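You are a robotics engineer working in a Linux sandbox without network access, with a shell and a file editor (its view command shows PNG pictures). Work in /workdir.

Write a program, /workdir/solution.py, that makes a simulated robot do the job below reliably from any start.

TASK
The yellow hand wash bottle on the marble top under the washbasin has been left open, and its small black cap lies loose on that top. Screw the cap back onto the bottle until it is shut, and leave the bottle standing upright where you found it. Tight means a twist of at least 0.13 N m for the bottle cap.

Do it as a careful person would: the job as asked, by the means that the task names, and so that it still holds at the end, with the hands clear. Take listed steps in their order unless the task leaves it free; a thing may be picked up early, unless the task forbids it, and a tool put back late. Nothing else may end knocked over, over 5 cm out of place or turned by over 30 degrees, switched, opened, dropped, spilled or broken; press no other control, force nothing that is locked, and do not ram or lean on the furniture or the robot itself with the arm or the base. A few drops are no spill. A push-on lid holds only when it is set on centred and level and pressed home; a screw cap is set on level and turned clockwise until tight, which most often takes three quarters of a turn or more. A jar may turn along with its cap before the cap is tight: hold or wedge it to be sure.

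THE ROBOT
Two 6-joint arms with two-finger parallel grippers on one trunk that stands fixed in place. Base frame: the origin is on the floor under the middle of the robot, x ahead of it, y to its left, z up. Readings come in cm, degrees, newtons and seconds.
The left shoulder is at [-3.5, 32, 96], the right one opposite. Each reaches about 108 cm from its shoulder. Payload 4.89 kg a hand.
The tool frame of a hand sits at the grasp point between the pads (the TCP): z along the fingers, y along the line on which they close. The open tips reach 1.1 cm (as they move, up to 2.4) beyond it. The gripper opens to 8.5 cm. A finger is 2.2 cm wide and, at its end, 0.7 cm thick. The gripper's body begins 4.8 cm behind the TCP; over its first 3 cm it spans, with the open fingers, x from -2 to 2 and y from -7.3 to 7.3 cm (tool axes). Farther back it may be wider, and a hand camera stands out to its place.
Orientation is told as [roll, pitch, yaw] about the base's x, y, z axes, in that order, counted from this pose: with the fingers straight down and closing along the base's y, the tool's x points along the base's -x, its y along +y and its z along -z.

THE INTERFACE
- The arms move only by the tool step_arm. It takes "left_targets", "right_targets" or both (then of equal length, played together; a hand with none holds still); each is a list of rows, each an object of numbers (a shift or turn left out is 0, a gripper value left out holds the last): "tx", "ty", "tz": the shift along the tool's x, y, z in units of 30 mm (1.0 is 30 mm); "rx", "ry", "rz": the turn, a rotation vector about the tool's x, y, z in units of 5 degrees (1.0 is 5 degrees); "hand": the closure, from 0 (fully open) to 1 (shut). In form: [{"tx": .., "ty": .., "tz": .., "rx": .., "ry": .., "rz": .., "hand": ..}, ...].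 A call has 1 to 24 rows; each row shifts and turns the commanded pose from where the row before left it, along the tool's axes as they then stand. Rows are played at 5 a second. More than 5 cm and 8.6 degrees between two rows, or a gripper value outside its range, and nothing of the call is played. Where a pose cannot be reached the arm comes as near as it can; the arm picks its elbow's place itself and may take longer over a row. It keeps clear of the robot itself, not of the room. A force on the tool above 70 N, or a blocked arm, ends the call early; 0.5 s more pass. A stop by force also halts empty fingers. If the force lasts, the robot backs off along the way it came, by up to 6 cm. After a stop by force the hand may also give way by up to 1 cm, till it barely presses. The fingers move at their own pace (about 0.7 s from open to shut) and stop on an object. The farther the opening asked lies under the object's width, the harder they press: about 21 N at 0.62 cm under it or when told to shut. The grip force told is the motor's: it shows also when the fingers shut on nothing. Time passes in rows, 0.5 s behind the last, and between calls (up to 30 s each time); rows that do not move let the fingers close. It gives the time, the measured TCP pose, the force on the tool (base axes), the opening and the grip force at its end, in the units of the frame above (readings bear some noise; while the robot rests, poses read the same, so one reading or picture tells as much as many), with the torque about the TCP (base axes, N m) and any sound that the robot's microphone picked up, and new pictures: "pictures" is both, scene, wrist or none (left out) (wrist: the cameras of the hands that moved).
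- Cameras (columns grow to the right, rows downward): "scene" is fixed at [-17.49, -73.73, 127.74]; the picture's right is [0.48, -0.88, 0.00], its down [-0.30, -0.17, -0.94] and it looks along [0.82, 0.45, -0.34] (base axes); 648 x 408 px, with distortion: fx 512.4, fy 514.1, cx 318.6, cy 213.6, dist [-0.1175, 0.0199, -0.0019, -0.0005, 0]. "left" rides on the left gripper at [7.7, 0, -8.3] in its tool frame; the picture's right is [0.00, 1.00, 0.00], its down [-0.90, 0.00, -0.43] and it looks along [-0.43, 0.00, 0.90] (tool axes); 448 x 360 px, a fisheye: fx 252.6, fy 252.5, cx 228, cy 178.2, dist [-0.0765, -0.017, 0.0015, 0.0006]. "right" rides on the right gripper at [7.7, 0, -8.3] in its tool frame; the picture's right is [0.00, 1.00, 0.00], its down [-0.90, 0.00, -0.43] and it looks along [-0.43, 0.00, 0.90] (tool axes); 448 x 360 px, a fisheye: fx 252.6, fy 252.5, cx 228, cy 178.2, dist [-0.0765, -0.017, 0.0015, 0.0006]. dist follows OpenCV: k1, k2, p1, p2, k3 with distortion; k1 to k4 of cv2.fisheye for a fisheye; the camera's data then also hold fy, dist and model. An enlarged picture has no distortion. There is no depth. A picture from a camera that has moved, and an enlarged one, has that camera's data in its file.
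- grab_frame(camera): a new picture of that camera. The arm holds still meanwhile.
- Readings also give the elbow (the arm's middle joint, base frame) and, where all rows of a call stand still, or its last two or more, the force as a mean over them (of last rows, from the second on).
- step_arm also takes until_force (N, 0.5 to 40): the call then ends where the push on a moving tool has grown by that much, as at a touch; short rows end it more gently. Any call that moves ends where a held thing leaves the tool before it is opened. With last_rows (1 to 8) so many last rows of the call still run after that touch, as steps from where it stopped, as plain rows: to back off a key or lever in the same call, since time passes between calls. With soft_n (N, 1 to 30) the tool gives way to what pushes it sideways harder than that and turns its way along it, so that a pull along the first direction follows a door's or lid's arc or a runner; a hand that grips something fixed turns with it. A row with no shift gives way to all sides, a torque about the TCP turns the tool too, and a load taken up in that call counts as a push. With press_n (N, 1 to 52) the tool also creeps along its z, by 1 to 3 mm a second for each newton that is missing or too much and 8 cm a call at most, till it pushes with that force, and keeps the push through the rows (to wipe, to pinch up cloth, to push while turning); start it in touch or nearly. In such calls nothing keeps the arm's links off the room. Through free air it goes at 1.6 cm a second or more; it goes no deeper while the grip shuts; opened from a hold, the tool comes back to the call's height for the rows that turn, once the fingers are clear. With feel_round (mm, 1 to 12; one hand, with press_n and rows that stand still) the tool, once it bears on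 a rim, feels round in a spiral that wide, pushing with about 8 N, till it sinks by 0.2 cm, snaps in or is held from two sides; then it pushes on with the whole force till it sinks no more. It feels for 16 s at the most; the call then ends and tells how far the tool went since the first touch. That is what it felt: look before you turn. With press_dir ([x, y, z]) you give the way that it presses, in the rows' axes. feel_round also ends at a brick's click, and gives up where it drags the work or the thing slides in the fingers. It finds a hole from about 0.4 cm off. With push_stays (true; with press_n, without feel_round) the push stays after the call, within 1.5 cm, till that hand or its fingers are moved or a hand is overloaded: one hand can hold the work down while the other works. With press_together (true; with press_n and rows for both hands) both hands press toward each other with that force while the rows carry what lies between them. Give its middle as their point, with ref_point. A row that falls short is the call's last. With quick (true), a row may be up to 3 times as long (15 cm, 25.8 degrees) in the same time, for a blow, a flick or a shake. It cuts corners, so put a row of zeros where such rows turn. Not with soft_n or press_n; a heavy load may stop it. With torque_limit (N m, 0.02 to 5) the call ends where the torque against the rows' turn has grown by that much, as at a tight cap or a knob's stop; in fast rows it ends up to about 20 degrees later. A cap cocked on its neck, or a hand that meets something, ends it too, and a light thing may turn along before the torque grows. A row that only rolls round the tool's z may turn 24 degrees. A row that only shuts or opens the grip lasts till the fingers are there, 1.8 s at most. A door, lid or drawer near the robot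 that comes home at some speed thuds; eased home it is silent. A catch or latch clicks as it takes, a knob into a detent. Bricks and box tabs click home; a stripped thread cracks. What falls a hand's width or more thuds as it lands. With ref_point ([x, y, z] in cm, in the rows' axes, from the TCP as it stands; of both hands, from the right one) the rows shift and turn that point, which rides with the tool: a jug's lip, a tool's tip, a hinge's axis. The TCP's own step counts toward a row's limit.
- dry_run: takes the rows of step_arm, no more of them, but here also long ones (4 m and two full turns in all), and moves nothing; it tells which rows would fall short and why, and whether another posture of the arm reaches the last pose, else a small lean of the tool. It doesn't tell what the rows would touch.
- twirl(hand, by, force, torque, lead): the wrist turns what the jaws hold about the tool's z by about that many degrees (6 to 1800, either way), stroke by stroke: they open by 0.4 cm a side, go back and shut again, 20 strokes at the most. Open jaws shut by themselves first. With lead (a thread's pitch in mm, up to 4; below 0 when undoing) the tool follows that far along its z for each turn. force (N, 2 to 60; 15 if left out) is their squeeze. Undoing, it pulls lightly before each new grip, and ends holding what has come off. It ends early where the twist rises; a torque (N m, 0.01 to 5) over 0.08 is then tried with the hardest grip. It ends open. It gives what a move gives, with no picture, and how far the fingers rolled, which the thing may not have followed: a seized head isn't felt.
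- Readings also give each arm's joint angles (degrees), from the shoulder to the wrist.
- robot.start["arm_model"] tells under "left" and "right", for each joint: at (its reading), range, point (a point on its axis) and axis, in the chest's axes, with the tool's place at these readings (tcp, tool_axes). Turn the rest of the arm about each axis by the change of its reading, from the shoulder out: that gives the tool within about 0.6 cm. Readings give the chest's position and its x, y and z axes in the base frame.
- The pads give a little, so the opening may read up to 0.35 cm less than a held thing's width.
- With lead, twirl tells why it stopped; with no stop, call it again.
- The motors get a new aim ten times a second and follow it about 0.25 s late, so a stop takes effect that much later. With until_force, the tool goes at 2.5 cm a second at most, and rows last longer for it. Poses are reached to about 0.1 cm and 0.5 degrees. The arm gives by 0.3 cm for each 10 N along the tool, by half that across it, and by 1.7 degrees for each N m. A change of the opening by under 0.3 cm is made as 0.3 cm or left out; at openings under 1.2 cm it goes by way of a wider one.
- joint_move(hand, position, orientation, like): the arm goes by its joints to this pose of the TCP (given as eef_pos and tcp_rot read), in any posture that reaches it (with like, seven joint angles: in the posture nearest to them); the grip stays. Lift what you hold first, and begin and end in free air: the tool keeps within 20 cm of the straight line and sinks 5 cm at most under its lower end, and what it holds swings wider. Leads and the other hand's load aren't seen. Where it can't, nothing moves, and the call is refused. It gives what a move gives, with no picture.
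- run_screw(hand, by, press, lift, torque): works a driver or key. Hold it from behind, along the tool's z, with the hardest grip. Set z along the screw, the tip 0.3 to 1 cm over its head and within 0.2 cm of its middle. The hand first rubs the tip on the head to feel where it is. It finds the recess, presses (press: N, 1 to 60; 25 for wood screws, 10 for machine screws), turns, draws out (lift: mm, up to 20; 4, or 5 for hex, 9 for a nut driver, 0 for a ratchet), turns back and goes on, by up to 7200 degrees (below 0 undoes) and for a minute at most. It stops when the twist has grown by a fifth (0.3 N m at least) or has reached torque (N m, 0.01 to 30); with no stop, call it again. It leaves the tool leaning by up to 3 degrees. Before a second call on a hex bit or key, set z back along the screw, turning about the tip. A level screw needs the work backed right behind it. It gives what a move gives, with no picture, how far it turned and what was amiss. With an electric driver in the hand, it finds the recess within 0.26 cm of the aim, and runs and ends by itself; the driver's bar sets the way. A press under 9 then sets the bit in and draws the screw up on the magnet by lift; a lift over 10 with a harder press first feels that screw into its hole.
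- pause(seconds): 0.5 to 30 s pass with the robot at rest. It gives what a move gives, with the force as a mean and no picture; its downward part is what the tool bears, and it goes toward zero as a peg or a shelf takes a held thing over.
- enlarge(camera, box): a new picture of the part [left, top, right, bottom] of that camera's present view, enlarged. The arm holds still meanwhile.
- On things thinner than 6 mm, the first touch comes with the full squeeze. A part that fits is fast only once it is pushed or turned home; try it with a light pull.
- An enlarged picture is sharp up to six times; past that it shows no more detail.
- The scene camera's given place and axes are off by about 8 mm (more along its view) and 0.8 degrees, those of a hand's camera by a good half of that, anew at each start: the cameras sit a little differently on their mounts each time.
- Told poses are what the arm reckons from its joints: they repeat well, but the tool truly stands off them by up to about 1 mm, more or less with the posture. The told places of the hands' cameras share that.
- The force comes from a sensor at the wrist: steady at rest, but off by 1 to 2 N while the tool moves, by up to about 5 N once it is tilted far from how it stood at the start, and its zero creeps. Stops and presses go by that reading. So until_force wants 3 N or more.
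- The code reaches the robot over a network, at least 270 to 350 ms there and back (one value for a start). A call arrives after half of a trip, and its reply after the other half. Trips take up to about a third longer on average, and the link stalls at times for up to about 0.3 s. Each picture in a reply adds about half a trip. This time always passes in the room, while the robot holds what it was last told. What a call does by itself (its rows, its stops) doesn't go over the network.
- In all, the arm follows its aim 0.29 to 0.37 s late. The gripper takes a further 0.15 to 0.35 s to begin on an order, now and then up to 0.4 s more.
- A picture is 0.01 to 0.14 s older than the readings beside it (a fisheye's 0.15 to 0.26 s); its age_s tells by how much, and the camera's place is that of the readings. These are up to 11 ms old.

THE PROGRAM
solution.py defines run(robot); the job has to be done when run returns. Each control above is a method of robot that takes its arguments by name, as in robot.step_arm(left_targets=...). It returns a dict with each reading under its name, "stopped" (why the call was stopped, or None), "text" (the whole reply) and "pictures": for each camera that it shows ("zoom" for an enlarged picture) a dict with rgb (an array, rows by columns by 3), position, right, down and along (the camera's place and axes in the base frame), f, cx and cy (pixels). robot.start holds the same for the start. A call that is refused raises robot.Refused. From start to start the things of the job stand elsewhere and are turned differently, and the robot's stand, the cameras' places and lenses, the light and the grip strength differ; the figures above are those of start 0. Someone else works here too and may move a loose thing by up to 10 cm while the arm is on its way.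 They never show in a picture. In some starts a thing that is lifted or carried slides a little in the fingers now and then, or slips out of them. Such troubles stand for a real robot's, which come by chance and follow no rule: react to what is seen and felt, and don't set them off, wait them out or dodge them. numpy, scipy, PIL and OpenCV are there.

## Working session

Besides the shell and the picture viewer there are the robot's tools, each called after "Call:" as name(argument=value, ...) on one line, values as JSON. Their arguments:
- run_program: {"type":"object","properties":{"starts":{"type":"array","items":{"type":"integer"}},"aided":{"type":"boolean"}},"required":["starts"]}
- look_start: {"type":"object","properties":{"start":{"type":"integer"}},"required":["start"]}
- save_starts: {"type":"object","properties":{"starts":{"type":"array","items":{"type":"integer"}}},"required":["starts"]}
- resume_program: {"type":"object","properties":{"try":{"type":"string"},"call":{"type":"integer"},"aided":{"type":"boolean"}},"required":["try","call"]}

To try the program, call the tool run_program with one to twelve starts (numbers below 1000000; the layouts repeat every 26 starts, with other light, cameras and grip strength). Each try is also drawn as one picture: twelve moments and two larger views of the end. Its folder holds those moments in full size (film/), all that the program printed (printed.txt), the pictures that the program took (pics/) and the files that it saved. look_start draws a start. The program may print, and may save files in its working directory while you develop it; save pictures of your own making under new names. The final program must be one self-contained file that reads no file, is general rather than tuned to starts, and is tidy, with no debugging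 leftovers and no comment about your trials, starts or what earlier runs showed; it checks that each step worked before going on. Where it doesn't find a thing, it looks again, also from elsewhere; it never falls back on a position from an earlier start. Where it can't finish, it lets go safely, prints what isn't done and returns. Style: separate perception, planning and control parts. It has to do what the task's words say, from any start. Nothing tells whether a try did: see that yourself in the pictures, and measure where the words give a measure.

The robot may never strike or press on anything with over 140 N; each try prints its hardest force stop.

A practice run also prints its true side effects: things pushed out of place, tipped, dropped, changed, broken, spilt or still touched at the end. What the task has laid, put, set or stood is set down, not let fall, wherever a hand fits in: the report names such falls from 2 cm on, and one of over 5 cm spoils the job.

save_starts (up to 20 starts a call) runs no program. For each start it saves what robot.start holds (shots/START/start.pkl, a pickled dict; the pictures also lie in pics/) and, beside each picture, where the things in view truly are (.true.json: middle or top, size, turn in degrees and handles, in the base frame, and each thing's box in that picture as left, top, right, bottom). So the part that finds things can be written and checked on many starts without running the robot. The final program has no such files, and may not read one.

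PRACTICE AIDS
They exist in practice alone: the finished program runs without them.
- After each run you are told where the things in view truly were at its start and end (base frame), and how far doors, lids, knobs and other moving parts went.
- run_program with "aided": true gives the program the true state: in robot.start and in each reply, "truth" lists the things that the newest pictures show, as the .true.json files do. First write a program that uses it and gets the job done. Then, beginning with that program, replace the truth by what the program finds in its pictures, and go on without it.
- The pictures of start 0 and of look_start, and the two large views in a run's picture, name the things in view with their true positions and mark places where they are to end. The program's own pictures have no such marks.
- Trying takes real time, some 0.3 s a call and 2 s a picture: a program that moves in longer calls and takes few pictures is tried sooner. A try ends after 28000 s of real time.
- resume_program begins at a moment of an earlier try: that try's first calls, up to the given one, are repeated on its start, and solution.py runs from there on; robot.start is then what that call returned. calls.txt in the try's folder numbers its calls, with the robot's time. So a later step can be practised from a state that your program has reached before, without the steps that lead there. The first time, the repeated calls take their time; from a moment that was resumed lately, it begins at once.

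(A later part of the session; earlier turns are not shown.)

```bash
cd /workdir; cat dev/src/20_plan.py dev/src/21_plan.py
```

```text
# ======================================================================================
# Planning
# ======================================================================================

PINCH_OPENING = 3.8                   # round the cap or the neck
HOLD_OPENING = 6.4                    # round the bottle's body
CAP_BELOW_TCP = 2.6                   # its foot, when it is held as it should be
CAP_GRIP_Z = TOP_Z + CAP_BELOW_TCP    # TCP heights: holding the cap as it lies on the top,
CAP_LOOK_Z = TOP_Z + 4.6              # looking at it from close by,
NECK_LOOK_Z = NECK_TOP_Z + 3.7        # and hovering over the neck
CARRY_LIFT = 0.8
STAYING_GAP = 0.6                     # the least gap for the arms: to work where the bottle stands,
CHOSEN_GAP = 1.0                      # and at a place that it is carried to

WRIST_SPHERES = 4                     # the last of a hand's spheres
FOREARM_SPHERES = slice(15, 20)       # the outer half of the forearm, among an arm's spheres


def box_distance(points, low, high):
    outside = np.maximum(low - points, points - high)
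    return np.linalg.norm(np.maximum(outside, 0), axis=-1) + np.minimum(outside.max(axis=-1), 0)


def post_distance(points, xy, radius, top):
    """Signed distance to an upright cylinder that ends at the height `top`."""
    side = np.linalg.norm(points[..., :2] - xy, axis=-1) - radius
    above = points[..., 2] - top
    return np.hypot(np.maximum(side, 0), np.maximum(above, 0)) + np.minimum(np.maximum(side, above), 0)


def hand_spheres(opening):
    """Spheres [x, y, z, radius] in the tool frame that make up the gripper with its camera."""
    tip, half = tip_reach(opening), opening / 2
    knuckle = np.array([half + 1.7, tip - 5.6])
    elbow = np.array([3.75 + 0.28 * opening, -6.3 - 0.26 * opening])
    finger = [(0.75, half + 0.38, tip - 0.35, 0.35)]
    finger += [(0.4, half + 0.7, tip - back, 0.7) for back in (1.4, 2.6, 3.8)]
    finger += [(0.8, *(knuckle + share * (elbow - knuckle)), 1.2) for share in (0.0, 0.33, 0.67, 1.0)]
    spheres = [(sx * x, sy * y, z, r) for x, y, z, r in finger for sx in (-1, 1) for sy in (-1, 1)]
    for side in (-1, 1):
        spheres += [(0, side, -7.2, 2.4), (7.7, 0.7 * side, -9.4, 1.8),
                    (-4.2, side, -9.4, 1.3), (-4.2, side, -11.3, 1.3)]
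    spheres += [(5, 0, -11.7, 1.2), (0, 0, -11, 3.8), (0, 0, -14, 3.8), (0, 0, -17, 3.8),
                (0, 0, -20.5, 4.3), (0, 0, -24, 4.6), (0, 0, -26.5, 4.6)]
    return np.array(spheres, float)


def placed_hand(poses, opening):
    spheres = np.tile(hand_spheres(opening), (len(poses), 1, 1))
    spheres[..., :3] = spheres[..., :3] @ tool_axes(poses).transpose(0, 2, 1) + poses[:, None, :3]
    return spheres


def sphere_gaps(spheres, others):
    """For each of the spheres, the distance from its middle to the nearest of the others."""
    between = np.linalg.norm(spheres[..., None, :3] - others[..., None, :, :3], axis=-1)
    return (between - others[..., None, :, 3]).min(axis=-1)


class ArmModel:
    """Closed-form kinematics of one arm in the posture that it starts in (elbow up)."""

    def __init__(self, start, side):
        model = start["arm_model"][side]
        points, axes = np.array(model["point"]), np.array(model["axis"])
        self.mirror = 1.0 if side == "right" else -1.0
        self.base = np.array(start["chest position"]) + points[0] @ np.array(start["chest axes"])
        self.upper = np.linalg.norm(np.cross(points[3] - points[0], axes[1]))
        self.fore = np.linalg.norm(np.cross(points[4] - points[3], axes[1]))
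        self.offset = abs((points[5] - points[0]) @ axes[1])
        self.link = abs((points[6] - points[5]) @ axes[5])
        self.tool = abs((np.array(model["tcp"]) - points[5]) @ axes[6])
        self.ranges = np.delete(np.array(model["range"]), 2, axis=0) + [5.0, -5.0]
        self.ranges[2, 0] = 18.0          # neither a stretched elbow
        self.ranges[4] = 20.0, 155.0      # nor a straight wrist

    def bearing(self, point):
        """The yaw at which the wrist roll is in the middle of its range, fingers down at `point`."""
        away = np.asarray(point)[..., :2] - self.base[:2]
        sine = np.clip(self.offset / np.linalg.norm(away, axis=-1), -1, 1)
        return heading_of(away) - self.mirror * np.degrees(np.arcsin(sine))

    def natural_yaw(self, point, yaw):
        """The same direction as `yaw`, counted so that the wrist roll can get there."""
        return self.bearing(point) + wrap(yaw - self.bearing(point))

    def solve(self, poses):
        """Joint angles and link spheres for each of the poses."""
        axes = tool_axes(poses)
        fingers, up = axes[:, :, 2], np.array([0.0, 0.0, 1.0])
        wrist = poses[:, :3] - self.tool * fingers
        bearing = self.bearing(wrist)
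        ahead = at_height(heading_vector(bearing), 0.0)
        inward = self.mirror * np.cross(up, ahead)
        link = self.mirror * unit(np.cross(fingers, inward))
        bend = wrist - self.link * link
        forward, height = np.sum((bend - self.base) * ahead, axis=1), bend[:, 2] - self.base[2]
        cosine = (forward ** 2 + height ** 2 - self.upper ** 2 - self.fore ** 2) / (2 * self.upper * self.fore)
        elbow = np.arccos(np.clip(cosine, -1, 1))
        shoulder = np.arctan2(forward, height) - np.arctan2(self.fore * np.sin(elbow),
                                                            self.upper + self.fore * np.cos(elbow))
        pitch = shoulder + elbow + np.arctan2(link[:, 2], np.sum(link * ahead, axis=1))
        swing = np.arccos(np.clip(np.sum(fingers * inward, axis=1), -1, 1))
        roll = np.degrees(np.arctan2(np.sum(link * axes[:, :, 1], axis=1), -np.sum(link * axes[:, :, 0], axis=1)))
        level_roll = bearing - poses[:, 5]
        roll = level_roll + wrap(roll - level_roll)
        joints = np.column_stack([self.mirror * bearing, np.degrees([shoulder, elbow, pitch, swing]).T,
                                  self.mirror * roll])

        knee = self.base + self.upper * (np.sin(shoulder)[:, None] * ahead + np.cos(shoulder)[:, None] * up)
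        side = self.offset * inward
        links = [(self.base + side, knee + side, 6.5, 8), (knee + side, knee, 6.5, 3),
                 (knee, bend - side, 5.5, 9), (bend - 1.1 * side, bend, 5.0, 4), (bend, wrist, 4.8, 3)]
        spheres = [np.insert(np.linspace(a, b, count, axis=1), 3, radius, axis=2) for a, b, radius, count in links]
        return joints, np.concatenate(spheres, axis=1)

    def reaches(self, poses):
        """Whether the arm takes all the poses within its joints' ranges, the hand clear of its own forearm."""
        poses = np.atleast_2d(poses)
        joints, links = self.solve(poses)
        if not np.all((joints > self.ranges[:, 0]) & (joints < self.ranges[:, 1])):
            return False
        hand = placed_hand(poses, HOLD_OPENING)[:, :-WRIST_SPHERES]
        return bool(np.all(sphere_gaps(hand, links[:, FOREARM_SPHERES]) > hand[..., 3] + 2.3))

    def spheres(self, poses, opening):
        """All spheres of hand and arm in the base frame, for each of the poses."""
        poses = np.atleast_2d(poses)
        return np.concatenate([placed_hand(poses, opening), self.solve(poses)[1]], axis=1)


class Obstacles:
    """What an arm has to keep clear of: the room and, where given, bottle, cap and the other arm."""

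    def __init__(self, stand, bottle=None, cap=None, other_arm=None):
        self.stand, self.bottle, self.cap, self.other_arm = stand, bottle, cap, other_arm

    def clearance(self, arm, poses, opening):
        """The least gap over all the poses; minus infinity if the arm cannot take one of them."""
        if not arm.reaches(poses):
            return -np.inf
        spheres = arm.spheres(poses, opening)
        points, own = spheres[..., :3], self.stand.to_own(spheres[..., :3])
        gaps = [box_distance(own, *box) for box in FIXTURES.values()]
        gaps += [post_distance(own, 0.0, BASIN_RADIUS, RIM_Z), box_distance(points, *ROBOT_BEAM)]
        if self.bottle is not None:
            gaps.append(post_distance(points, self.bottle, BOTTLE_RADIUS, TOP_Z + BODY_HEIGHT + 0.5))
            gaps.append(post_distance(points, self.bottle, CAP_RADIUS, NECK_TOP_Z + 0.6))
        if self.cap is not None:
            gaps.append(post_distance(points, self.cap, CAP_RADIUS, TOP_Z + CAP_HEIGHT))
        if self.other_arm is not None:
            gaps.append(sphere_gaps(spheres, self.other_arm) - 1.0)
        return float((np.min(gaps, axis=0) - spheres[..., 3]).min())

    def path_clearance(self, arm, waypoints, opening, from_outside=False):
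        """The least gap along the waypoints; `from_outside` lets the path begin out of the usual reach."""
        poses = subdivide(waypoints, 1.5, 8.0)
        while from_outside and len(poses) > 1 and not arm.reaches(poses[0]) and \
                np.linalg.norm(poses[0, :3] - waypoints[0][:3]) < 6.0:
            poses = poses[1:]
        return self.clearance(arm, poses, opening)


def best_of(candidates, least):
    """The candidate of the highest merit among the (gap, cost, candidate) whose gap is enough."""
    fitting = [(min(gap, 2.0) - cost, item) for gap, cost, item in candidates if gap >= least]
    return max(fitting, key=lambda entry: entry[0])[1] if fitting else None


def plan_route(arm, obstacles, start, goal, opening):
    """Waypoints from start to goal that keep clear of the obstacles, or None."""
    def detours():
        yield []
        for height in (max(start[2], goal[2]), 100.0, 106.0, 113.0):
            over_start, over_goal = raised(start, height - start[2]), raised(goal, height - goal[2])
            yield from ([over_start], [over_goal], [over_start, over_goal])
        for back in (5.0, 10.0, 16.0):
            out, into = advanced(start, -back), advanced(goal, -back)
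            yield from ([out], [into], [raised(into, back)], [raised(out, back)], [out, into])
        sampler = np.random.default_rng(0)
        for _ in range(120):
            via = start + sampler.uniform(0.1, 0.9) * (goal - start)
            via[:3] += sampler.uniform([-18, -18, -4], [18, 18, 20])
            via[3:5] *= sampler.uniform(0.3, 1.0)
            yield [advanced(start, -sampler.uniform(0, 5)), via]

    wanted = min(2.0, obstacles.clearance(arm, np.array([start, goal]), opening) - 0.15)
    if not np.isfinite(wanted):
        wanted = 2.0
    tried = []
    for detour in detours():
        gap = obstacles.path_clearance(arm, [start, *detour, goal], opening, from_outside=True)
        if gap >= wanted:
            return [*detour, goal]
        tried.append((gap, 0.0, [*detour, goal]))
    return best_of(tried, 0.4)


def plan_parking(arm, obstacles):
    """A pose on the arm's own side where it is out of the other arm's way."""
    candidates = []
    for outward in (0.0, 15.0, 30.0, -15.0):
        point = at_height(arm.base[:2] + 40.0 * heading_vector(-arm.mirror * outward), 113.0)
        pose = make_pose(point, 0.0)
        candidates.append((obstacles.clearance(arm, pose, FULL_OPENING) - 3.0, abs(outward) / 100, pose))
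    return best_of(candidates, -2.0)


def plan_cap_grip(arm, obstacles, cap):
    """The least, the best and the greatest yaw at which the cap can be taken from above; or None."""
    yaws = arm.bearing(cap) + np.arange(-150.0, 151.0, 7.5)
    gaps = np.array([obstacles.path_clearance(
        arm, [make_pose([*cap, NECK_LOOK_Z], yaw), make_pose([*cap, CAP_GRIP_Z - 0.3], yaw)], PINCH_OPENING)
        for yaw in yaws])
    if gaps.max() < 0.3:
        return None
    stretches, _ = ndimage.label(gaps >= min(0.6, gaps.max()))
    roomy = ndimage.uniform_filter1d(np.clip(gaps, -1.0, 1.2), 5) - 0.001 * np.abs(yaws - yaws.mean())
    best = np.argmax(np.where(stretches > 0, roomy, -np.inf))
    free = yaws[stretches == stretches[best]]
    return max(free[0], yaws[best] - 45.0), yaws[best], min(free[-1], yaws[best] + 45.0)


def screwing_poses(arm, spot, heights):
    yaws = arm.bearing(spot) + np.linspace(-160.0, 160.0, 11)
    return np.array([make_pose([*spot, z], yaw) for z in heights for yaw in yaws])


def can_screw_at(arm, stand, spot, least):
    poses = screwing_poses(arm, spot, (NECK_TOP_Z + 1.3, NECK_LOOK_Z + 0.5))
    return Obstacles(stand).clearance(arm, poses, PINCH_OPENING) >= least


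def plan_hold(holder, capper, stand, spot, least):
    """The pose in which the holder grips the bottle's body from the side, under the capper; or None."""
    swept = capper.spheres(screwing_poses(capper, spot, [NECK_TOP_Z + 1.3]), PINCH_OPENING)
    obstacles = Obstacles(stand, other_arm=np.unique(swept.reshape(-1, 4).round(1), axis=0))
    candidates = []
    for yaw in holder.bearing(spot) + np.arange(-75.0, 76.0, 5.0):
        for lean in (70.0, 62.0):
            grip = make_pose([*spot, TOP_Z + 8.4], yaw, lean, ahead=1.2)
            path = np.array([advanced(grip, -back) for back in (0.0, 3.0, 7.0)])
            if Obstacles(stand).clearance(holder, path, HOLD_OPENING) >= least:
                cost = abs(yaw - holder.bearing(spot)) / 150 + (70.0 - lean) / 50
                candidates.append((obstacles.clearance(holder, path, HOLD_OPENING), cost, grip))
    return best_of(candidates, least)


def eased_spot(stand, xy, from_basin=0.5, from_wall=0.8):
    """The nearest place where the bottle keeps these gaps to the basin and the wall."""
    own = stand.to_own(xy)
    own *= np.maximum(1.0, (BASIN_RADIUS + BOTTLE_RADIUS + from_basin) / np.linalg.norm(own, axis=-1, keepdims=True))
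    own[..., 0] = np.minimum(own[..., 0], TOP_HIGH[0] - BOTTLE_RADIUS - from_wall)
    return stand.to_base(own)


def plan_track(stand, start, goal, cap=None):
    """Places along which the bottle goes, just above the top and round the basin; or None."""
    count = int(np.linalg.norm(goal - start) / 1.5) + 2
    track = np.vstack([start, eased_spot(stand, np.linspace(start, goal, count), 0.9, 1.0), goal])
    if cap is not None and np.linalg.norm(track - cap, axis=1).min() < BOTTLE_RADIUS + CAP_RADIUS + 0.5:
        return None
    return track


def plan_carry(arm, obstacles, track):
    """The pose in which to take the bottle by its top so as to carry it along the track; or None."""
    candidates = []
    for lean in (0.0, 12.0, 20.0, 28.0, 36.0, 44.0):
        for yaw in arm.bearing(track[0]) + np.arange(-90.0, 91.0, 10.0):
            grip = make_pose([*track[0], NECK_TOP_Z - 0.55], yaw, lean, ahead=1.2)
            along = [shifted(grip, at_height(xy - track[0], CARRY_LIFT)) for xy in track]
            ends = [grip, raised(along[-1], -CARRY_LIFT)]
            poses = np.array(along + [advanced(end, -back) for end in ends for back in (0.0, 2.0, 4.0)])
            cost = lean / 60 + abs(yaw - arm.bearing(track[0])) / 400
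            candidates.append((obstacles.clearance(arm, poses, PINCH_OPENING), cost, grip))
    return best_of(candidates, 0.4)


def free_spots(stand, near):
    """Places on the top where the bottle stands safely, the nearest first."""
    grid = np.mgrid[TOP_LOW[0]:TOP_HIGH[0]:0.75, TOP_LOW[1]:TOP_HIGH[1]:0.75].reshape(2, -1).T
    spots = stand.to_base(grid)
    spots = spots[stand.has_room(spots, BOTTLE_RADIUS + 0.1, BOTTLE_RADIUS + 0.7)]
    spots = spots[np.linalg.norm(spots - near, axis=1) < 42.0]
    spots = spots[np.argsort(np.linalg.norm(spots - near, axis=1))]
    chosen = []
    for spot in spots:
        if all(np.linalg.norm(spot - other) > 1.9 for other in chosen):
            chosen.append(spot)
    return chosen


@dataclass
class WorkPlan:
    """Which hand does what, where the cap is set on and where it is tightened."""
    capper: str
    holder: str
    capping_spot: np.ndarray
    holding_spot: np.ndarray


def plan_holding_spot(holder, capper, stand, bottle):
    """The place nearest to the bottle where both hands can work on it, or None."""
    for spot in [bottle, *free_spots(stand, bottle)]:
        least = STAYING_GAP if spot is bottle else CHOSEN_GAP
        if can_screw_at(capper, stand, spot, least) and plan_hold(holder, capper, stand, spot, least) is not None:
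            return spot
    return None


def plan_work(arms, stand, bottle, cap):
    """The plan that moves the bottle least, or None."""
    def can_cap_at(arm, spot):
        if not can_screw_at(arm, stand, spot, STAYING_GAP if spot is bottle else CHOSEN_GAP):
            return False
        if spot is not bottle:
            track = plan_track(stand, bottle, spot, cap)
            if track is None or plan_carry(arm, Obstacles(stand, cap=cap), track) is None:
                return False
        return plan_cap_grip(arm, Obstacles(stand, spot), cap) is not None

    plans = []
    for capper, holder in (("left", "right"), ("right", "left")):
        arm = arms[capper]
        if plan_cap_grip(arm, Obstacles(stand), cap) is None:
            continue
        first = next((spot for spot in [bottle, *free_spots(stand, bottle)] if can_cap_at(arm, spot)), None)
        second = None if first is None else plan_holding_spot(arms[holder], arm, stand, first)
        if second is not None:
            moves = np.linalg.norm([first - bottle, second - first], axis=1)
            plans.append((moves.sum() + 15.0 * np.count_nonzero(moves), WorkPlan(capper, holder, first, second)))
    return min(plans, key=lambda entry: entry[0])[1] if plans else None


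def survey_poses(stand):
    """Poses from which a hand's camera overlooks the top: both strips beside the basin and the front."""
    views = [([-14, -23, 108], 0, 15), ([-24, -4, 110], 0, 0), ([-14, 23, 108], 0, 15),
             ([-4, -27, 106], 40, 20), ([-20, -16, 104], -30, 0), ([-20, 16, 104], 30, 0)]
    return [make_pose(stand.to_base(point), stand.yaw + yaw, lean) for point, yaw, lean in views]


def plan_view(arm, camera, stand, things):
    """A pose high over the top from which the camera has all the (shape, place) in plain view; or None."""
    middle = np.mean([place for _, place in things], axis=0)
    candidates = []
    for back in (0.0, 5.0, 10.0, 16.0):
        point = at_height(middle - back * heading_vector(stand.yaw), NECK_LOOK_Z + 3.0)
        for turn in (0.0, -30.0, 30.0, -60.0, 60.0):
            for lean in (0.0, 18.0):
                pose = make_pose(point, arm.natural_yaw(point, heading_of(stand.centre - middle) + turn), lean)
                gap = Obstacles(stand).clearance(arm, pose, PINCH_OPENING)
                if gap >= 1.0:
                    view = camera.carried_to(pose)
                    view.mask_spheres(placed_hand(pose[None], PINCH_OPENING)[0])
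                    share = min(share_in_view(view, stand, shape, place) for shape, place in things)
                    candidates.append((gap, back / 20 + abs(turn) / 150 + lean / 100 - 10.0 * share, pose))
    return best_of(candidates, 1.0)


def bottle_viewing_yaws(arm, stand, bottle):
    """Three yaws, far apart, at which the camera looks down the bottle without the basin in between."""
    middle = heading_of(stand.centre - bottle)
    yaws = [arm.natural_yaw(bottle, middle + turn) for turn in (-75.0, 0.0, 75.0)]
    return sorted(np.clip(yaws, arm.bearing(bottle) - 160.0, arm.bearing(bottle) + 160.0))


def next_try(misses):
    """Where to try the cap next, from the measured neck, given where it has not dropped on."""
    step, play = 0.01, 0.07
    grid = grid_of([-0.35, -0.35], [0.355, 0.355], step)
    belief = (1.0 + np.sum(grid ** 2, axis=-1) / 0.08 ** 2) ** -2.0
    for miss in misses:
        belief[np.linalg.norm(grid - miss, axis=-1) < play] *= 0.15
    chance = ndimage.gaussian_filter(belief, 0.5 * play / step)
    return grid[np.unravel_index(chance.argmax(), chance.shape)]


def plan_cap_spot(arm, stand, bottle, near):
    """A roomy place for the cap on the top, as near as may be to `near`; or None."""
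    for spot in [near, *free_spots(stand, near)]:
        if stand.has_room(spot, 3.0, 4.5) and np.linalg.norm(spot - bottle) > 7.5:
            grip = plan_cap_grip(arm, Obstacles(stand, bottle), spot)
            if grip is not None:
                return make_pose([*spot, CAP_GRIP_Z], grip[1])
    return None
```

```bash
cd /workdir; cat dev/src/30_control.py; cat dev/logger.py
```

```text
# ======================================================================================
# Control
# ======================================================================================

class Hand:
    """Moves one arm through poses, takes pictures with its camera and keeps its latest readings."""

    def __init__(self, robot, side):
        self.robot, self.side = robot, side
        self.model = ArmModel(robot.start, side)
        self.reply = robot.start
        self.aim = np.zeros(6)
        self.aim = self.pose
        self.camera = View(robot.start["pictures"][side], self.pose)
        self.mount = np.zeros(6)
        self.cap_sightings = []
        self.is_calibrated = False

    def reading(self, name):
        return self.reply[f"{self.side}_{name}"]

    @property
    def pose(self):
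        axes = Rotation.from_euler("xyz", self.reading("tcp_rot"), degrees=True).as_matrix() @ FINGERS_DOWN
        return pose_from_axes(self.reading("eef_pos"), axes, self.aim[5])

    @property
    def opening(self):
        return self.reading("gripper_width")

    def spheres(self):
        return self.model.spheres(self.pose, self.opening)[0]

    def step(self, rows, **options):
        self.reply = self.robot.step_arm(**{f"{self.side}_targets": rows}, **options)
        return self.reply["stopped"]

    def rest(self):
        self.reply = self.robot.pause(seconds=0.5)

    def play(self, poses, **options):
        """Plays the poses, one a row; tells why it was stopped, if it was."""
        poses = np.vstack([self.aim, poses])
        axes = tool_axes(poses)
        shifts = np.einsum("nij,ni->nj", axes[:-1], np.diff(poses[:, :3], axis=0)) / 3.0
        turns = Rotation.from_matrix(axes[:-1].transpose(0, 2, 1) @ axes[1:]).as_rotvec(degrees=True) / 5.0
        rows = [dict(zip(("tx", "ty", "tz", "rx", "ry", "rz"), map(float, row))) for row in np.hstack([shifts, turns])]
        for first in range(0, len(rows), 24):
            stopped = self.step(rows[first:first + 24], **options)
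            self.aim = poses[min(first + 24, len(rows))]
            if stopped:
                self.aim = self.pose
                return stopped
        if "press_n" in options:
            self.aim = self.pose
        return None

    def move(self, *waypoints, speed=14.0, turn_speed=38.0):
        """Goes through free air and checks that it arrives."""
        self.check_arrival(self.play(subdivide([self.aim, *waypoints], speed / 5, turn_speed / 5)[1:]))

    def check_arrival(self, stopped):
        error = self.pose - self.aim
        if np.linalg.norm(error[:3]) > 0.3 or np.abs(error[3:]).max() > 1.0:
            self.aim = self.pose
        if stopped or np.linalg.norm(error[:3]) > 1.0 or np.abs(error[3:]).max() > 4.0:
            raise Setback(f"the {self.side} hand did not arrive ({stopped or 'it fell short'})")

    def settle(self, goal):
        """Comes to rest within 0.3 mm of a nearby pose, if the sticking joints let it."""
        aim = goal
        self.move(aim, aim, speed=4.0)
        for _ in range(8):
            error = at_height((self.pose - goal)[:2], 0.0)
            if np.linalg.norm(error) < 0.03:
                return
            aim = shifted(aim, -0.4 * error)
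            self.move(shifted(aim, -0.12 * unit(error)), aim, aim)

    def feel(self, goal, force=4.0, speed=0.8):
        """Goes slowly towards a pose; tells whether it touched something on the way."""
        start = self.aim
        stopped = self.play(subdivide([start, goal], speed / 5, 2.0)[1:], until_force=force)
        if stopped:
            way = goal - start
            self.aim = start + way * ((self.pose - start)[:3] @ way[:3]) / (way[:3] @ way[:3])
        else:
            self.check_arrival(stopped)
        return bool(stopped)

    def set_opening(self, opening):
        if abs(opening - self.opening) > 0.2:
            self.step([{"hand": float(1.0 - opening / FULL_OPENING)}])

    def grip(self, narrowest, widest):
        """Shuts the fingers and checks that they hold something of the expected width."""
        self.set_opening(0.0)
        if not narrowest <= self.opening <= widest:
            raise Setback(f"the {self.side} hand shut to {self.opening:.1f} cm")

    def back_off(self, opening, by):
        """Lets go and draws back along the fingers."""
        self.set_opening(opening)
        self.move(advanced(self.aim, -by), speed=6.0)

    def twirl(self, by, torque):
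        """Screws clockwise, stroke by stroke, up to a torque; tells how far the fingers rolled."""
        self.reply = self.robot.twirl(hand=self.side, by=by, force=60.0, torque=torque, lead=10 * THREAD_PITCH)
        self.aim[5] = self.model.bearing(self.pose)
        self.aim = self.pose
        return self.reply["fingers rolled"]

    def twist(self):
        """The torque at rest with which the tool is urged anticlockwise, seen from above."""
        self.rest()
        return self.reading("torque")[2]

    def picture(self):
        self.rest()
        picture = self.robot.grab_frame(camera=self.side)["pictures"][self.side]
        return View(picture, self.pose).mounted(self.mount)

    def close_up(self, shape, foot, margin):
        """An enlarged view that takes in a thing with its foot there, and a margin round it."""
        self.rest()
        corners = [at_height(foot[:2] + ring(shape.radius + margin, 12), foot[2] + z) for z in (0.0, shape.height)]
        pixels = self.camera.mounted(self.mount).carried_to(self.pose).project(np.vstack(corners))
        size = np.array(self.camera.masked.shape[::-1])
        pixels = np.clip(np.nan_to_num(pixels), 0, size)
        half = int(np.clip(np.ptp(pixels, axis=0).max() / 2, 38, size.min() / 2))
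        middle = np.clip((pixels.min(axis=0) + pixels.max(axis=0)) // 2, half, size - half)
        box = [int(side) for side in (*(middle - half), *(middle + half))]
        picture = self.robot.enlarge(camera=self.side, box=box)["pictures"]["zoom"]
        return View(picture, self.pose).mounted(self.mount)




# ---- development logging
import pickle, sys, traceback
np.set_printoptions(suppress=True, precision=3, linewidth=200)
class Logged:
    def __init__(s, robot):
        s.r = robot; s.start = robot.start; s.Refused = robot.Refused; s.log = [('start', {}, 'start', robot.start)]; s.last = {}; s.rel = {}
    def __getattr__(s, name):
        f = getattr(s.r, name)
        def call(**k):
            r = f(**k)
            fr = sys._getframe(1); names = []
            while fr and len(names) < 8:
                names.append(fr.f_code.co_name); fr = fr.f_back
            s.log.append((name, k, '<'.join(names), r))
            for t in r.get('truth') or []:
                if 'bottle' in t['name']:
                    now = np.array([*t['centre'], t['tilt']]); old = s.last.get(t['name'])
                    held = [h for h in ('left', 'right') if 1.5 < r.get(h + '_gripper_width', 9) < 2.8 and r[h + '_finger_force'] > 5]
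                    if held:
                        h = held[0]; ax = Rotation.from_euler("xyz", r[h + "_tcp_rot"], degrees=True).as_matrix() @ FINGERS_DOWN
                        rel = np.array([*((now[:3] - r[h + '_eef_pos']) @ ax), t['tilt'] / 10]); o = s.rel.get(t['name'])
                        if np.hypot(*(now[:2] - r[h + '_eef_pos'][:2])) < 3:
                            if o is None: s.rel[t['name']] = rel
                            elif ('cap' in t['name'] or 'haul' in names) and (np.abs(rel - o)[[2, 3]].max() > 0.17 or np.abs(rel - o).max() > 0.27):
                                print('      INHAND', len(s.log) - 1, r.get('time_s'), t['name'][-3:], rel.round(2), names[3:5]); s.rel[t['name']] = rel
                            s.last[t['name']] = now
                            continue
                    elif 'left_gripper_width' in r: s.rel = {}
                    if old is None or np.abs(now - old).max() > 0.25:
                        print('      TRUTH', len(s.log) - 1, r.get('time_s'), t['name'][-3:], t['centre'], t['yaw'], t['tilt'])
                    s.last[t['name']] = now
            if r.get('stopped') and 'until_force' not in k: print('      STOP', len(s.log) - 1, r['stopped'][:150])
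            for l in r.get('text', '').split('\n'):
                if l.startswith('heard') or 'out of reach' in l: print('      SAID', len(s.log) - 1, l[:170])
            return r
        return call
def _wrap(owner, name, show):
    f = owner[name] if isinstance(owner, dict) else getattr(owner, name)
    def g(*a, **k):
        r = f(*a, **k); t = show(r, *a)
        if t is not None: print(' ', len(_L.log) - 1, name, *t)
        return r
    owner.__setitem__(name, g) if isinstance(owner, dict) else setattr(owner, name, g)
def _true(name):
    return next((np.array(v[:3]) for k, v in _L.last.items() if k.endswith(name)), np.zeros(3))
_G = globals()
_wrap(_G, 'plan_work', lambda r, arms, st, b, c: (r and (r.capper, st.to_own(b).round(1), st.to_own(r.capping_spot).round(1), st.to_own(r.holding_spot).round(1)) or (None, st.to_own(b), st.to_own(c))) if _L.__dict__.setdefault('lp', None) != (_L.__dict__.__setitem__('lp', r and (r.capper, r.capping_spot is b)) or _L.lp) or r is None else None)
_wrap(_G, 'fit_mount', lambda r, s: ('cap', r[0].round(2), 'mount', r[1].round(2), round(r[2], 3)))
_wrap(_G, 'measure_bottle', lambda r, v, n: (r, _true('wash bottle')[:2]))
_wrap(_G, 'measure_held_cap', lambda r, v, st: (r if r is None else r.round(2), 'z %.2f' % (v.tcp[2] - r[2] - NECK_TOP_Z) if r is not None else ''))
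_wrap(Job, 'final_twist', lambda r, job: (round(r, 3), 'turned', round(job.turned), 'grips', job.capper.reading('finger_force'), job.holder.reading('finger_force')))
_wrap(Job, 'glance', lambda r, job, v: None if len(r) == (1 if job.cap_is_on else 2) and np.linalg.norm(job.bottle - _true('wash bottle')[:2]) < 0.5 else ([x.name for x in r], job.bottle, job.cap))
_run = run
def run(robot):
    global _L
    L = _L = Logged(robot)
    try: _run(L)
    except Exception: traceback.print_exc(file=sys.stdout)
    finally:
        pickle.dump(L.log, open('log.pkl', 'wb'))
        print('calls', len(L.log), 'time', max(x[3].get('time_s', 0) for x in L.log))
```

```bash
cd /workdir; cat dev/src/40_job.py
```

```text
# ======================================================================================
# The job
# ======================================================================================

TIGHT_TORQUE = 0.17                   # accepted as tight, with room for the sensor's error
AIMED_TORQUE = 0.2
CAP_WIDTHS = (2.2, 2.7)
NECK_OR_CAP_WIDTHS = (1.6, 2.8)
BODY_WIDTHS = (4.3, 5.1)
LOADED_SPEED = 6.0


class Job:
    """The steps of the job, and what is known about the washstand, the bottle and the cap."""

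    def __init__(self, robot):
        self.robot = robot
        self.hands = {side: Hand(robot, side) for side in ("left", "right")}
        self.capper = self.holder = None
        self.stand = self.bottle = self.cap = self.home = None
        self.cap_is_on = False
        self.turned = 0.0

    def do(self):
        undone = []
        if not self.persist(self.close_bottle, attempts=8):
            undone.append("the cap is not tight" if self.cap_is_on else "the cap is not on the bottle")
        if self.home is not None and not self.persist(self.put_bottle_back, attempts=4):
            undone.append("the bottle was not seen standing upright at its place")
        if self.stand is not None and not self.persist(self.clear_hands, attempts=2):
            undone.append("the hands are not drawn back")
        print(f"Not done: {'; '.join(undone)}." if undone else "The bottle is shut and stands at its place.")

    def persist(self, step, attempts):
        """Tries a step until it works; each try goes on from where things then stand."""
        for attempt in range(attempts):
            try:
                step(look_again=attempt > 0)
                return True
            except (Setback, self.robot.Refused) as setback:
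                print(f"Setback: {setback}.")
                if isinstance(setback, Impasse):
                    break
        return False

    def close_bottle(self, look_again):
        if self.stand is None:
            self.survey()
        if look_again or self.bottle is None or self.cap is None:
            self.search(*([BOTTLE] if self.cap_is_on else [BOTTLE, CAP]))
        if not self.cap_is_on:
            self.put_cap_on()
        self.tighten()

    def put_bottle_back(self, look_again):
        if look_again:
            self.search(BOTTLE)
        self.park(self.holder)
        self.carry_bottle(eased_spot(self.stand, self.home))

    def clear_hands(self, look_again):
        for hand in self.hands.values():
            if look_again:
                hand.back_off(max(hand.opening, PINCH_OPENING), 4.0)
            self.park(hand)

    # ---------------------------------------- looking

    def masked(self, view):
        view.mask_spheres(np.vstack([hand.spheres() for hand in self.hands.values()]))
        return view

    def survey(self):
        """Finds the washstand, turning the hands to look round if need be, and roughly the things on it."""
        views = [self.masked(View(picture)) for picture in self.robot.start["pictures"].values()]
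        turns = [60.0, -120.0, 60.0]
        while (stand := find_washstand(views)) is None:
            if not turns:
                raise Impasse("the washstand is not to be seen")
            turn = turns.pop(0)
            for hand in self.hands.values():
                hand.move(shifted(hand.aim, turn=turn))
            views += [self.masked(hand.picture()) for hand in self.hands.values()]
        self.stand, self.bottle, self.cap = stand, find_thing(views, stand, BOTTLE), find_thing(views, stand, CAP)

    def search(self, *shapes):
        """Looks at the top from one lookout after another until these things have been seen."""
        missing = set(shapes)
        for pose in survey_poses(self.stand):
            able = [hand for hand in self.hands.values()
                    if Obstacles(self.stand).clearance(hand.model, pose[None], hand.opening) > 1.5]
            if able:
                hand = min(able, key=lambda hand: np.linalg.norm(hand.aim[:3] - pose[:3]))
                self.park(self.other(hand))
                self.travel(hand, pose)
                missing -= self.glance(self.masked(hand.picture()))
            if not missing:
                return
        raise Impasse(f"the {missing.pop().name} is not to be seen standing on the top")

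    def glance(self, view):
        """Brings the places of bottle and cap up to date from a view; tells which of them it shows."""
        bottle = locate(view, self.stand, BOTTLE, self.bottle)
        cap = None if self.cap_is_on else locate(view, self.stand, CAP, self.cap)
        self.bottle = self.bottle if bottle is None else bottle
        self.cap = self.cap if cap is None else cap
        return {shape for shape, place in ((BOTTLE, bottle), (CAP, cap)) if place is not None}

    def look_at(self, *shapes):
        """Takes the capper's camera to where it has these things in plain view, and finds them."""
        hand = self.capper
        things = [(shape, self.bottle if shape is BOTTLE else self.cap) for shape in shapes]
        pose = plan_view(hand.model, hand.camera, self.stand, things)
        if pose is None:
            raise Setback("there is no place to look from")
        hand.set_opening(PINCH_OPENING)
        self.travel(hand, pose)
        view = self.masked(hand.picture())
        for shape in set(shapes) - self.glance(view):
            raise Setback(f"the {shape.name} is no longer where it was")
        return view

    def check_bottle(self):
        if not is_still_there(self.masked(self.capper.picture()), self.stand, BOTTLE, self.bottle):
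            raise Setback("the bottle is no longer where it was")

    # ---------------------------------------- getting about

    def other(self, hand):
        return next(other for other in self.hands.values() if other is not hand)

    def travel(self, hand, goal, **pace):
        if np.abs(goal - hand.aim).max() < 0.01:
            return
        obstacles = Obstacles(self.stand, self.bottle, self.cap, self.other(hand).spheres())
        route = plan_route(hand.model, obstacles, hand.aim, goal, hand.opening)
        if route is None:
            raise Setback(f"there is no free way for the {hand.side} hand")
        hand.move(*route, **pace)

    def park(self, hand):
        pose = plan_parking(hand.model, Obstacles(self.stand))
        if pose is None:
            raise Setback(f"there is no place to park the {hand.side} hand")
        self.travel(hand, pose)

    # ---------------------------------------- taking the cap

    def put_cap_on(self):
        """Brings the bottle within reach if it is not, takes the cap and sets it on the neck."""
        arms = {side: hand.model for side, hand in self.hands.items()}
        for _ in range(8):
            plan = plan_work(arms, self.stand, self.bottle, self.cap)
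            if plan is None:
                break
            self.capper, self.holder = self.hands[plan.capper], self.hands[plan.holder]
            self.park(self.holder)
            if not self.capper.cap_sightings:
                self.calibrate_from_above()
            elif plan.capping_spot is not self.bottle:
                self.carry_bottle(plan.capping_spot)
            elif not self.capper.is_calibrated:
                self.calibrate_close_by()
            else:
                return self.fetch_and_set_cap()
        raise Setback("no way was found to bring cap and bottle together")

    def sight_cap(self, height, yaw):
        """Sights the cap from straight above."""
        hand = self.capper
        self.travel(hand, make_pose([*self.cap, height], yaw))
        view = hand.close_up(CAP, at_height(self.cap, TOP_Z), 0.7 if hand.cap_sightings else 1.8)
        sighting = sight_lying_cap(view, self.stand, self.cap)
        if sighting is None:
            raise Setback("the cap is no longer where it was")
        return sighting

    def calibrate(self, height, yaws):
        """Finds how the capper's camera sits on its mount, by sighting the cap from several sides."""
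        hand = self.capper
        sightings = hand.cap_sightings + [self.sight_cap(height, yaw) for yaw in yaws]
        cap, mount, misfit = fit_mount(sightings)
        if misfit > 0.04:
            hand.cap_sightings = []
            raise Setback("the cap moved while it was looked at")
        self.cap, hand.mount, hand.cap_sightings = cap, mount, sightings

    def calibrate_from_above(self):
        self.look_at(BOTTLE, CAP)
        self.calibrate(NECK_LOOK_Z, self.capper.model.bearing(self.cap) + np.array([-120.0, 0.0, 120.0]))
        self.stand = fit_washstand([self.look_at(BOTTLE, CAP)], self.stand, (10.0, 6.0, 4.0))[0]

    def calibrate_close_by(self):
        self.calibrate(CAP_LOOK_Z, self.cap_yaws())
        self.capper.is_calibrated = True

    def cap_yaws(self):
        """The least, the best and the greatest yaw at which the fingers get down to the cap."""
        self.look_at(BOTTLE, CAP)
        yaws = plan_cap_grip(self.capper.model, Obstacles(self.stand, self.bottle), self.cap)
        if yaws is None:
            raise Setback("the fingers cannot get at the cap")
        return yaws

    def fetch_and_set_cap(self):
        hand = self.capper
        neck = self.measure_neck()
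        yaw = self.cap_yaws()[1]
        if np.linalg.norm(self.bottle - neck) > 1.0:
            raise Setback("the bottle is no longer where it was")
        self.bottle, self.cap = neck, self.sight_cap(CAP_LOOK_Z, yaw).foot[:2]
        taken_from = self.cap
        try:
            self.pick_cap(yaw)
            self.set_cap_on()
        finally:
            if not self.cap_is_on:
                self.lay_cap_down(taken_from)

    def pick_cap(self, yaw):
        """Takes the cap from above and checks how it sits in the fingers."""
        hand = self.capper
        hand.move(make_pose([*self.cap, CAP_GRIP_Z + 1.8], yaw), speed=4.0)
        if hand.feel(raised(hand.aim, -1.8), speed=1.5):
            raise Setback("the fingers met something on the way down to the cap")
        hand.grip(*CAP_WIDTHS)
        self.cap = None
        hand.move(raised(hand.aim, 1.5), speed=2.0)
        self.held_cap()

    def lay_cap_down(self, near):
        """Puts the cap back on the top, if the capper still has it, and lets go."""
        hand = self.capper
        if CAP_WIDTHS[0] < hand.opening < CAP_WIDTHS[1]:
            pose = plan_cap_spot(hand.model, self.stand, self.bottle, near)
            if pose is None:
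                raise Impasse("there is no place to lay the cap down")
            self.travel(hand, raised(pose, 1.8), speed=LOADED_SPEED)
            hand.feel(raised(pose, -1.0))
            self.cap = pose[:2]
        hand.back_off(PINCH_OPENING, 3.0)

    # ---------------------------------------- setting the cap on

    def measure_neck(self):
        """Finds the bottle's axis to a fraction of a mm, looking down its flanks from three sides."""
        hand = self.capper
        self.look_at(BOTTLE)
        if not can_screw_at(hand.model, self.stand, self.bottle, least=0.3):
            raise Setback("the bottle stands where the cap cannot be turned")
        views = []
        for yaw in bottle_viewing_yaws(hand.model, self.stand, self.bottle):
            self.travel(hand, make_pose([*self.bottle, NECK_LOOK_Z], yaw))
            views.append(hand.close_up(BOTTLE, at_height(self.bottle, TOP_Z), 0.7))
        axis = measure_bottle(views, self.bottle)
        if axis is None:
            raise Setback("the bottle's neck could not be measured")
        self.bottle = axis
        self.home = axis if self.home is None else self.home
        return axis

    def held_cap(self):
        """From the TCP to the foot of the cap, as the capper's camera now shows it between the fingers."""
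        hand = self.capper
        view = hand.close_up(CAP, hand.pose[:3] - CAP_BELOW_TCP * UP, 1.0)
        offset = measure_held_cap(view, self.stand) if hand.opening > CAP_WIDTHS[0] else None
        if offset is None or abs(offset[0]) > 0.8 or abs(offset[2] - CAP_BELOW_TCP) > 0.8:
            raise Setback("the cap has slipped in the fingers")
        return view.tool @ offset

    def set_cap_on(self):
        """Lowers the cap onto the neck, trying again a little aside until it drops over it."""
        hand = self.capper
        yaw = min(bottle_viewing_yaws(hand.model, self.stand, self.bottle), key=lambda yaw: abs(yaw - hand.aim[5]))
        self.travel(hand, make_pose([*self.bottle, NECK_LOOK_Z], yaw), speed=LOADED_SPEED)
        self.check_bottle()
        offset, misses = self.held_cap(), []
        for _ in range(14):
            hand.settle(make_pose(at_height(self.bottle + next_try(misses), NECK_TOP_Z + 0.5) - offset, yaw))
            if not hand.feel(raised(hand.aim, -0.5 - CAP_DROP - 0.7)):
                raise Setback("the cap did not meet the neck")
            offset = self.held_cap()
            foot = hand.pose[:3] + offset
            if foot[2] < NECK_TOP_Z - 0.6 * CAP_DROP:
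                self.bottle, self.cap_is_on, self.turned = foot[:2], True, 0.0
                return
            misses.append(foot[:2] - self.bottle)
            hand.move(raised(hand.aim, 0.6), speed=3.0)
        raise Setback("the cap did not drop over the neck")

    # ---------------------------------------- tightening

    def tighten(self):
        """Starts the thread, takes the bottle to where the holder can grip it, and screws the cap tight."""
        capper, holder = self.capper, self.holder
        if not CAP_WIDTHS[0] < capper.opening < CAP_WIDTHS[1]:
            self.return_to_bottle()
        try:
            self.start_thread()
            spot = plan_holding_spot(holder.model, capper.model, self.stand, self.bottle)
            if spot is None:
                raise Setback("there is no place where both hands can work on the bottle")
            if spot is not self.bottle:
                self.haul(plan_track(self.stand, self.bottle, spot))
                self.grip_cap_afresh(capper.aim[5])
            self.screw_home()
        finally:
            capper.back_off(PINCH_OPENING, 3.0)

    def return_to_bottle(self):
        """Brings the capper back over the capped bottle after it has had to let go."""
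        capper = self.capper
        self.park(self.holder)
        if not can_screw_at(capper.model, self.stand, self.bottle, STAYING_GAP):
            spot = plan_holding_spot(self.holder.model, capper.model, self.stand, self.bottle)
            if spot is None:
                raise Setback("there is no place where both hands can work on the bottle")
            self.carry_bottle(spot)
        self.measure_neck()

    def grip_cap_afresh(self, yaw):
        """Grips the cap on the bottle from above, centred and at the right height."""
        hand = self.capper
        height = NECK_TOP_Z - CAP_DROP - THREAD_PITCH * min(self.turned / 360.0, 1.0) + CAP_BELOW_TCP
        hand.set_opening(PINCH_OPENING)
        hand.move(make_pose([*self.bottle, hand.aim[2]], yaw))
        if hand.feel(make_pose([*self.bottle, height], yaw), speed=2.0):
            raise Setback("the fingers met something on the way down to the cap")
        hand.set_opening(0.0)
        if not CAP_WIDTHS[0] < hand.opening < CAP_WIDTHS[1]:
            self.cap_is_on = False
            raise Setback("the cap is not on the bottle")

    def start_thread(self):
        """Gives the cap its first half turn, pressing down so that the bottle stays still."""
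        hand = self.capper
        turn = max(180.0 - self.turned, 0.0)
        self.grip_cap_afresh(hand.model.bearing(self.bottle) + turn / 2)
        if turn > 0:
            end = shifted(hand.aim, -UP * THREAD_PITCH * turn / 360.0, -turn)
            if hand.play(subdivide([hand.aim, end], 1.0, 8.0)[1:], press_n=9.0):
                raise Setback("the cap jammed as it was turned")
            self.turned += turn
            hand.move(raised(hand.aim, 0.2), speed=1.0)

    def screw_home(self):
        """Holds the bottle with the other hand and turns the cap until it is tight."""
        capper, holder = self.capper, self.holder
        hold = plan_hold(holder.model, capper.model, self.stand, self.bottle, least=0.3)
        if hold is None:
            raise Setback("the bottle cannot be held where it stands")
        holder.set_opening(HOLD_OPENING)
        self.travel(holder, advanced(hold, -7.0))
        try:
            if holder.feel(hold, force=6.0, speed=2.4):
                raise Setback("the holding hand met something on its way in")
            holder.grip(*BODY_WIDTHS)
            self.turned += capper.twirl(450.0, AIMED_TORQUE)
            torque = self.final_twist()
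            if torque < TIGHT_TORQUE:
                raise Setback(f"the cap takes only {torque:.2f} N m")
        finally:
            capper.set_opening(PINCH_OPENING)
            holder.back_off(HOLD_OPENING, 7.0)

    def final_twist(self):
        """Turns the cap on degree by degree and tells the greatest twist that it stood at rest."""
        hand = self.capper
        free, torques = hand.twist(), []
        hand.grip(*CAP_WIDTHS)
        while len(torques) < 15 and max(torques, default=0.0) < AIMED_TORQUE:
            hand.play([shifted(hand.aim, turn=-1.0)])
            torques.append(hand.twist() - free)
        return max(torques)

    # ---------------------------------------- moving the bottle

    def carry_bottle(self, goal):
        """Takes the bottle by its top to another place, until it is seen standing there."""
        hand = self.capper
        for _ in range(3):
            self.look_at(BOTTLE)
            if np.linalg.norm(self.bottle - goal) < 1.0:
                return
            track = plan_track(self.stand, self.bottle, goal, self.cap)
            grip = None if track is None else plan_carry(hand.model, Obstacles(self.stand, cap=self.cap), track)
            if grip is None:
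                raise Setback("the bottle cannot be carried from where it stands")
            self.travel(hand, advanced(grip, -4.0))
            self.check_bottle()
            self.home = self.bottle if self.home is None else self.home
            try:
                if hand.feel(grip, speed=2.4):
                    raise Setback("the fingers met something on the way to the bottle")
                hand.grip(*NECK_OR_CAP_WIDTHS)
                self.haul(track)
            finally:
                hand.back_off(PINCH_OPENING, 4.0)
        raise Setback("the bottle does not stay where it is put")

    def haul(self, track):
        """Lifts the gripped bottle a little, takes it along the track and sets it down."""
        hand = self.capper
        start = hand.aim
        try:
            hand.move(raised(start, CARRY_LIFT), speed=2.0)
            hand.move(*(shifted(start, at_height(xy - track[0], CARRY_LIFT)) for xy in track), speed=LOADED_SPEED)
        finally:
            self.bottle = track[0] + (hand.pose - start)[:2]
            if hand.opening > NECK_OR_CAP_WIDTHS[0]:
                hand.feel(raised(hand.aim, -CARRY_LIFT - 1.0), force=3.0)


def run(robot):
    Job(robot).do()
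```

```bash
cd /workdir; cat dev/base.py dev/fine_data.py dev/pics.py dev/calls.py dev/q.py
```

```text
import sys,glob,time,os,pickle; sys.path.insert(0,'/workdir/dev')
from cam import load,truth,room
exec(''.join(open(f).read() for f in sorted(glob.glob('/workdir/dev/src/[0-3]*.py'))))
np.set_printoptions(suppress=True,precision=2,linewidth=220)
SHOTS=sorted((int(s) for s in os.listdir('/workdir/shots') if s.isdigit()),key=lambda s:(s%26,s))
def true_stand(s):
    R,o=room(s%26);return Washstand((o+R@[15.56,19.34,0])[:2],heading_of(R[:,0]))
def start_views(d):
    sp=[]
    for side in ('left','right'):
        A=ArmModel(d,side);sp.append(A.spheres(np.array([*d[side+'_eef_pos'],0,0,0.]),8.5)[0])
    sp=np.vstack(sp);vs=[]
    for k in ('scene','left','right'):
        v=View(d['pictures'][k]);v.mask_spheres(sp);vs.append(v)
    return vs
def readlog(run):
    d=sorted(glob.glob('/workdir/runs/%s*'%run))[-1]
    return pickle.load(open(d+'/log.pkl','rb'))
def shots_of(log):
    """(index, caller, side, picture, pose, opening, truth dict)"""
    out=[];last=log[0][3];tr={}
    for i,(name,k,who,r) in enumerate(log):
        if 'left_tcp_rot' in r: last=r
        for t in r.get('truth') or []:
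            if 'bottle' in t['name']: tr={**tr,('cap' if 'cap' in t['name'] else 'bottle'):t}
        if name in('grab_frame','enlarge'):
            side=k['camera'];p=r['pictures']['zoom' if name=='enlarge' else side]
            if side=='scene': out.append(dict(i=i,who=who,side=side,p=p,view=View(p),truth=tr,name=name));continue
            ax=Rotation.from_euler('xyz',last[side+'_tcp_rot'],degrees=True).as_matrix()@FINGERS_DOWN
            pose=pose_from_axes(last[side+'_eef_pos'],ax,0.)
            out.append(dict(i=i,who=who,side=side,p=p,pose=pose,opening=last[side+'_gripper_width'],view=View(p,pose),truth=tr,name=name))
    return out
def montage(ims,path='/workdir/dev/a.png',cols=4,h=320):
    ims=[cv2.resize(i,(int(i.shape[1]*h/i.shape[0]),h),interpolation=cv2.INTER_AREA) for i in ims]
    rows=[np.hstack(ims[i:i+cols]) for i in range(0,len(ims),cols)]
    w=max(r.shape[1] for r in rows)
    cv2.imwrite(path,np.vstack([np.pad(r,((0,0),(0,w-r.shape[1]),(0,0))) for r in rows])[...,::-1])
def label(im,text):
    im=im.copy();cv2.putText(im,text,(4,20),0,0.65,(255,0,0),2);return im
def draw(im,pts,col,r=1):
    for u in pts:
        if np.isfinite(u).all(): cv2.circle(im,(int(u[0]*16),int(u[1]*16)),16*r,col,-1,cv2.LINE_AA,4)
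    return im
exec(open('/workdir/dev/base.py').read())
np.set_printoptions(precision=3)
def fine_runs(first='017'):
    out=[]
    for d in sorted(glob.glob('/workdir/runs/*/log.pkl')):
        run=d.split('/')[-2]
        if run<first: continue
        cache=d.replace('log.pkl','fine.pkl')
        if not os.path.exists(cache):
            S=[s for s in shots_of(readlog(run)) if s['name']=='enlarge']
            pickle.dump([{k:v for k,v in s.items() if k!='view'} for s in S],open(cache,'wb'))
        S=pickle.load(open(cache,'rb'))
        if not S: continue
        side=S[-1]['side'];S=[s for s in S if s['side']==side]
        for s in S: s['view']=View(s['p'],s['pose'])
        caps=[s for s in S if 'sight_cap' in s['who']][:6]
        neck=[s for s in S if 'measure_neck' in s['who']][:3]
        held=[s for s in S if 'held_cap' in s['who'] and s['pose'][2]>90]
        if len(caps)==6 and len(neck)==3: out.append(dict(run=run,st=true_stand(int(run.split('start')[1])),caps=caps,neck=neck,held=held))
    return out
exec(open('/workdir/dev/base.py').read())
S=shots_of(readlog(sys.argv[1]))
a,b=(int(sys.argv[2]),int(sys.argv[3])) if len(sys.argv)>2 else (0,10**6)
S=[s for s in S if a<=s['i']<=b][:20]
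montage([label(s['p']['rgb'],'%d %s'%(s['i'],s['who'].split('<')[2][:14])) for s in S],cols=5 if len(S)>12 else 4,h=270 if len(S)>12 else 320)
exec(open('/workdir/dev/base.py').read())
log=readlog(sys.argv[1]);side=sys.argv[2];a,b=int(sys.argv[3]),int(sys.argv[4])
for i,(name,k,who,r) in enumerate(log):
    if a<=i<=b and 'left_tcp_rot' in r:
        t={('cap' if 'cap' in x['name'] else 'bot'):(x['centre'],x['yaw'],x['tilt']) for x in r.get('truth') or [] if 'bottle' in x['name']}
        w=[x for x in who.split('<') if x not in('step','play','rest')]
        print(i,r['time_s'],'<'.join(w[:2]),r[side+'_eef_pos'],r[side+'_tcp_rot'],'F',r[side+'_wrist_force'],r.get(side+'_mean force',''),'T',r[side+'_torque'],r[side+'_gripper_width'],r[side+'_finger_force'],t.get('cap'),t.get('bot'),(r['stopped'] or '')[:30])
exec(open('/workdir/dev/fine_data.py').read())
def lateral(v,near):
    headings,flanks=flank_evidence(v,near)
    away=near-v.position[:2];d=np.linalg.norm(away);mid=headings[0]+(heading_of(away)-headings[0])%360
    ls=np.arange(-.5,.5,.004)[:,None];rs=np.arange(2.3,2.48,.005)
    sc=sum(np.interp(mid+np.degrees(ls/d)+sd*np.degrees(np.arcsin(rs/d)),headings,f) for sd,f in zip((1,-1),flanks))/2
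    i,j=np.unravel_index(sc.argmax(),sc.shape);return ls[i,0],rs[j],sc.max(),np.array([-away[1],away[0]])/d
for R in fine_runs('019'):
    st=R['st'];xy=np.array(R['caps'][0]['truth']['cap']['centre'][:2])
    sg=[sight_lying_cap(s['view'],st,xy) for s in R['caps']]
    tb=np.array(R['neck'][0]['truth']['bottle']['centre'][:2])
    c,m,e=fit_mount(sg);V=[s['view'].mounted(m) for s in R['neck']]
    ax=measure_bottle(V,tb);L=[lateral(v,ax) for v in V]
    sol=np.linalg.solve([[*l[3],1] for l in L],[l[0] for l in L])
    v=R['held'][-1]['view'].mounted(m);o=measure_held_cap(v,st);f=v.tcp+v.tool@o
    print(R['run'],'lat',np.array([l[0] for l in L]),'r',np.array([l[1] for l in L]),'sol',sol,'held',o,'seat',f[:2]-ax,'in tool',((f-[*ax,0])@v.tool)[:2],'z %.2f'%(f[2]-NECK_TOP_Z))
p=R['caps'][3]['p'];print({k:v for k,v in p.items() if k!='rgb'})
for s in R['caps']+R['neck']:
    v=s['view'];print(((v.position-v.tcp)@v.tool).round(3),(v.axes[:,2]@v.tool).round(4),v.focal,v.centre)
```

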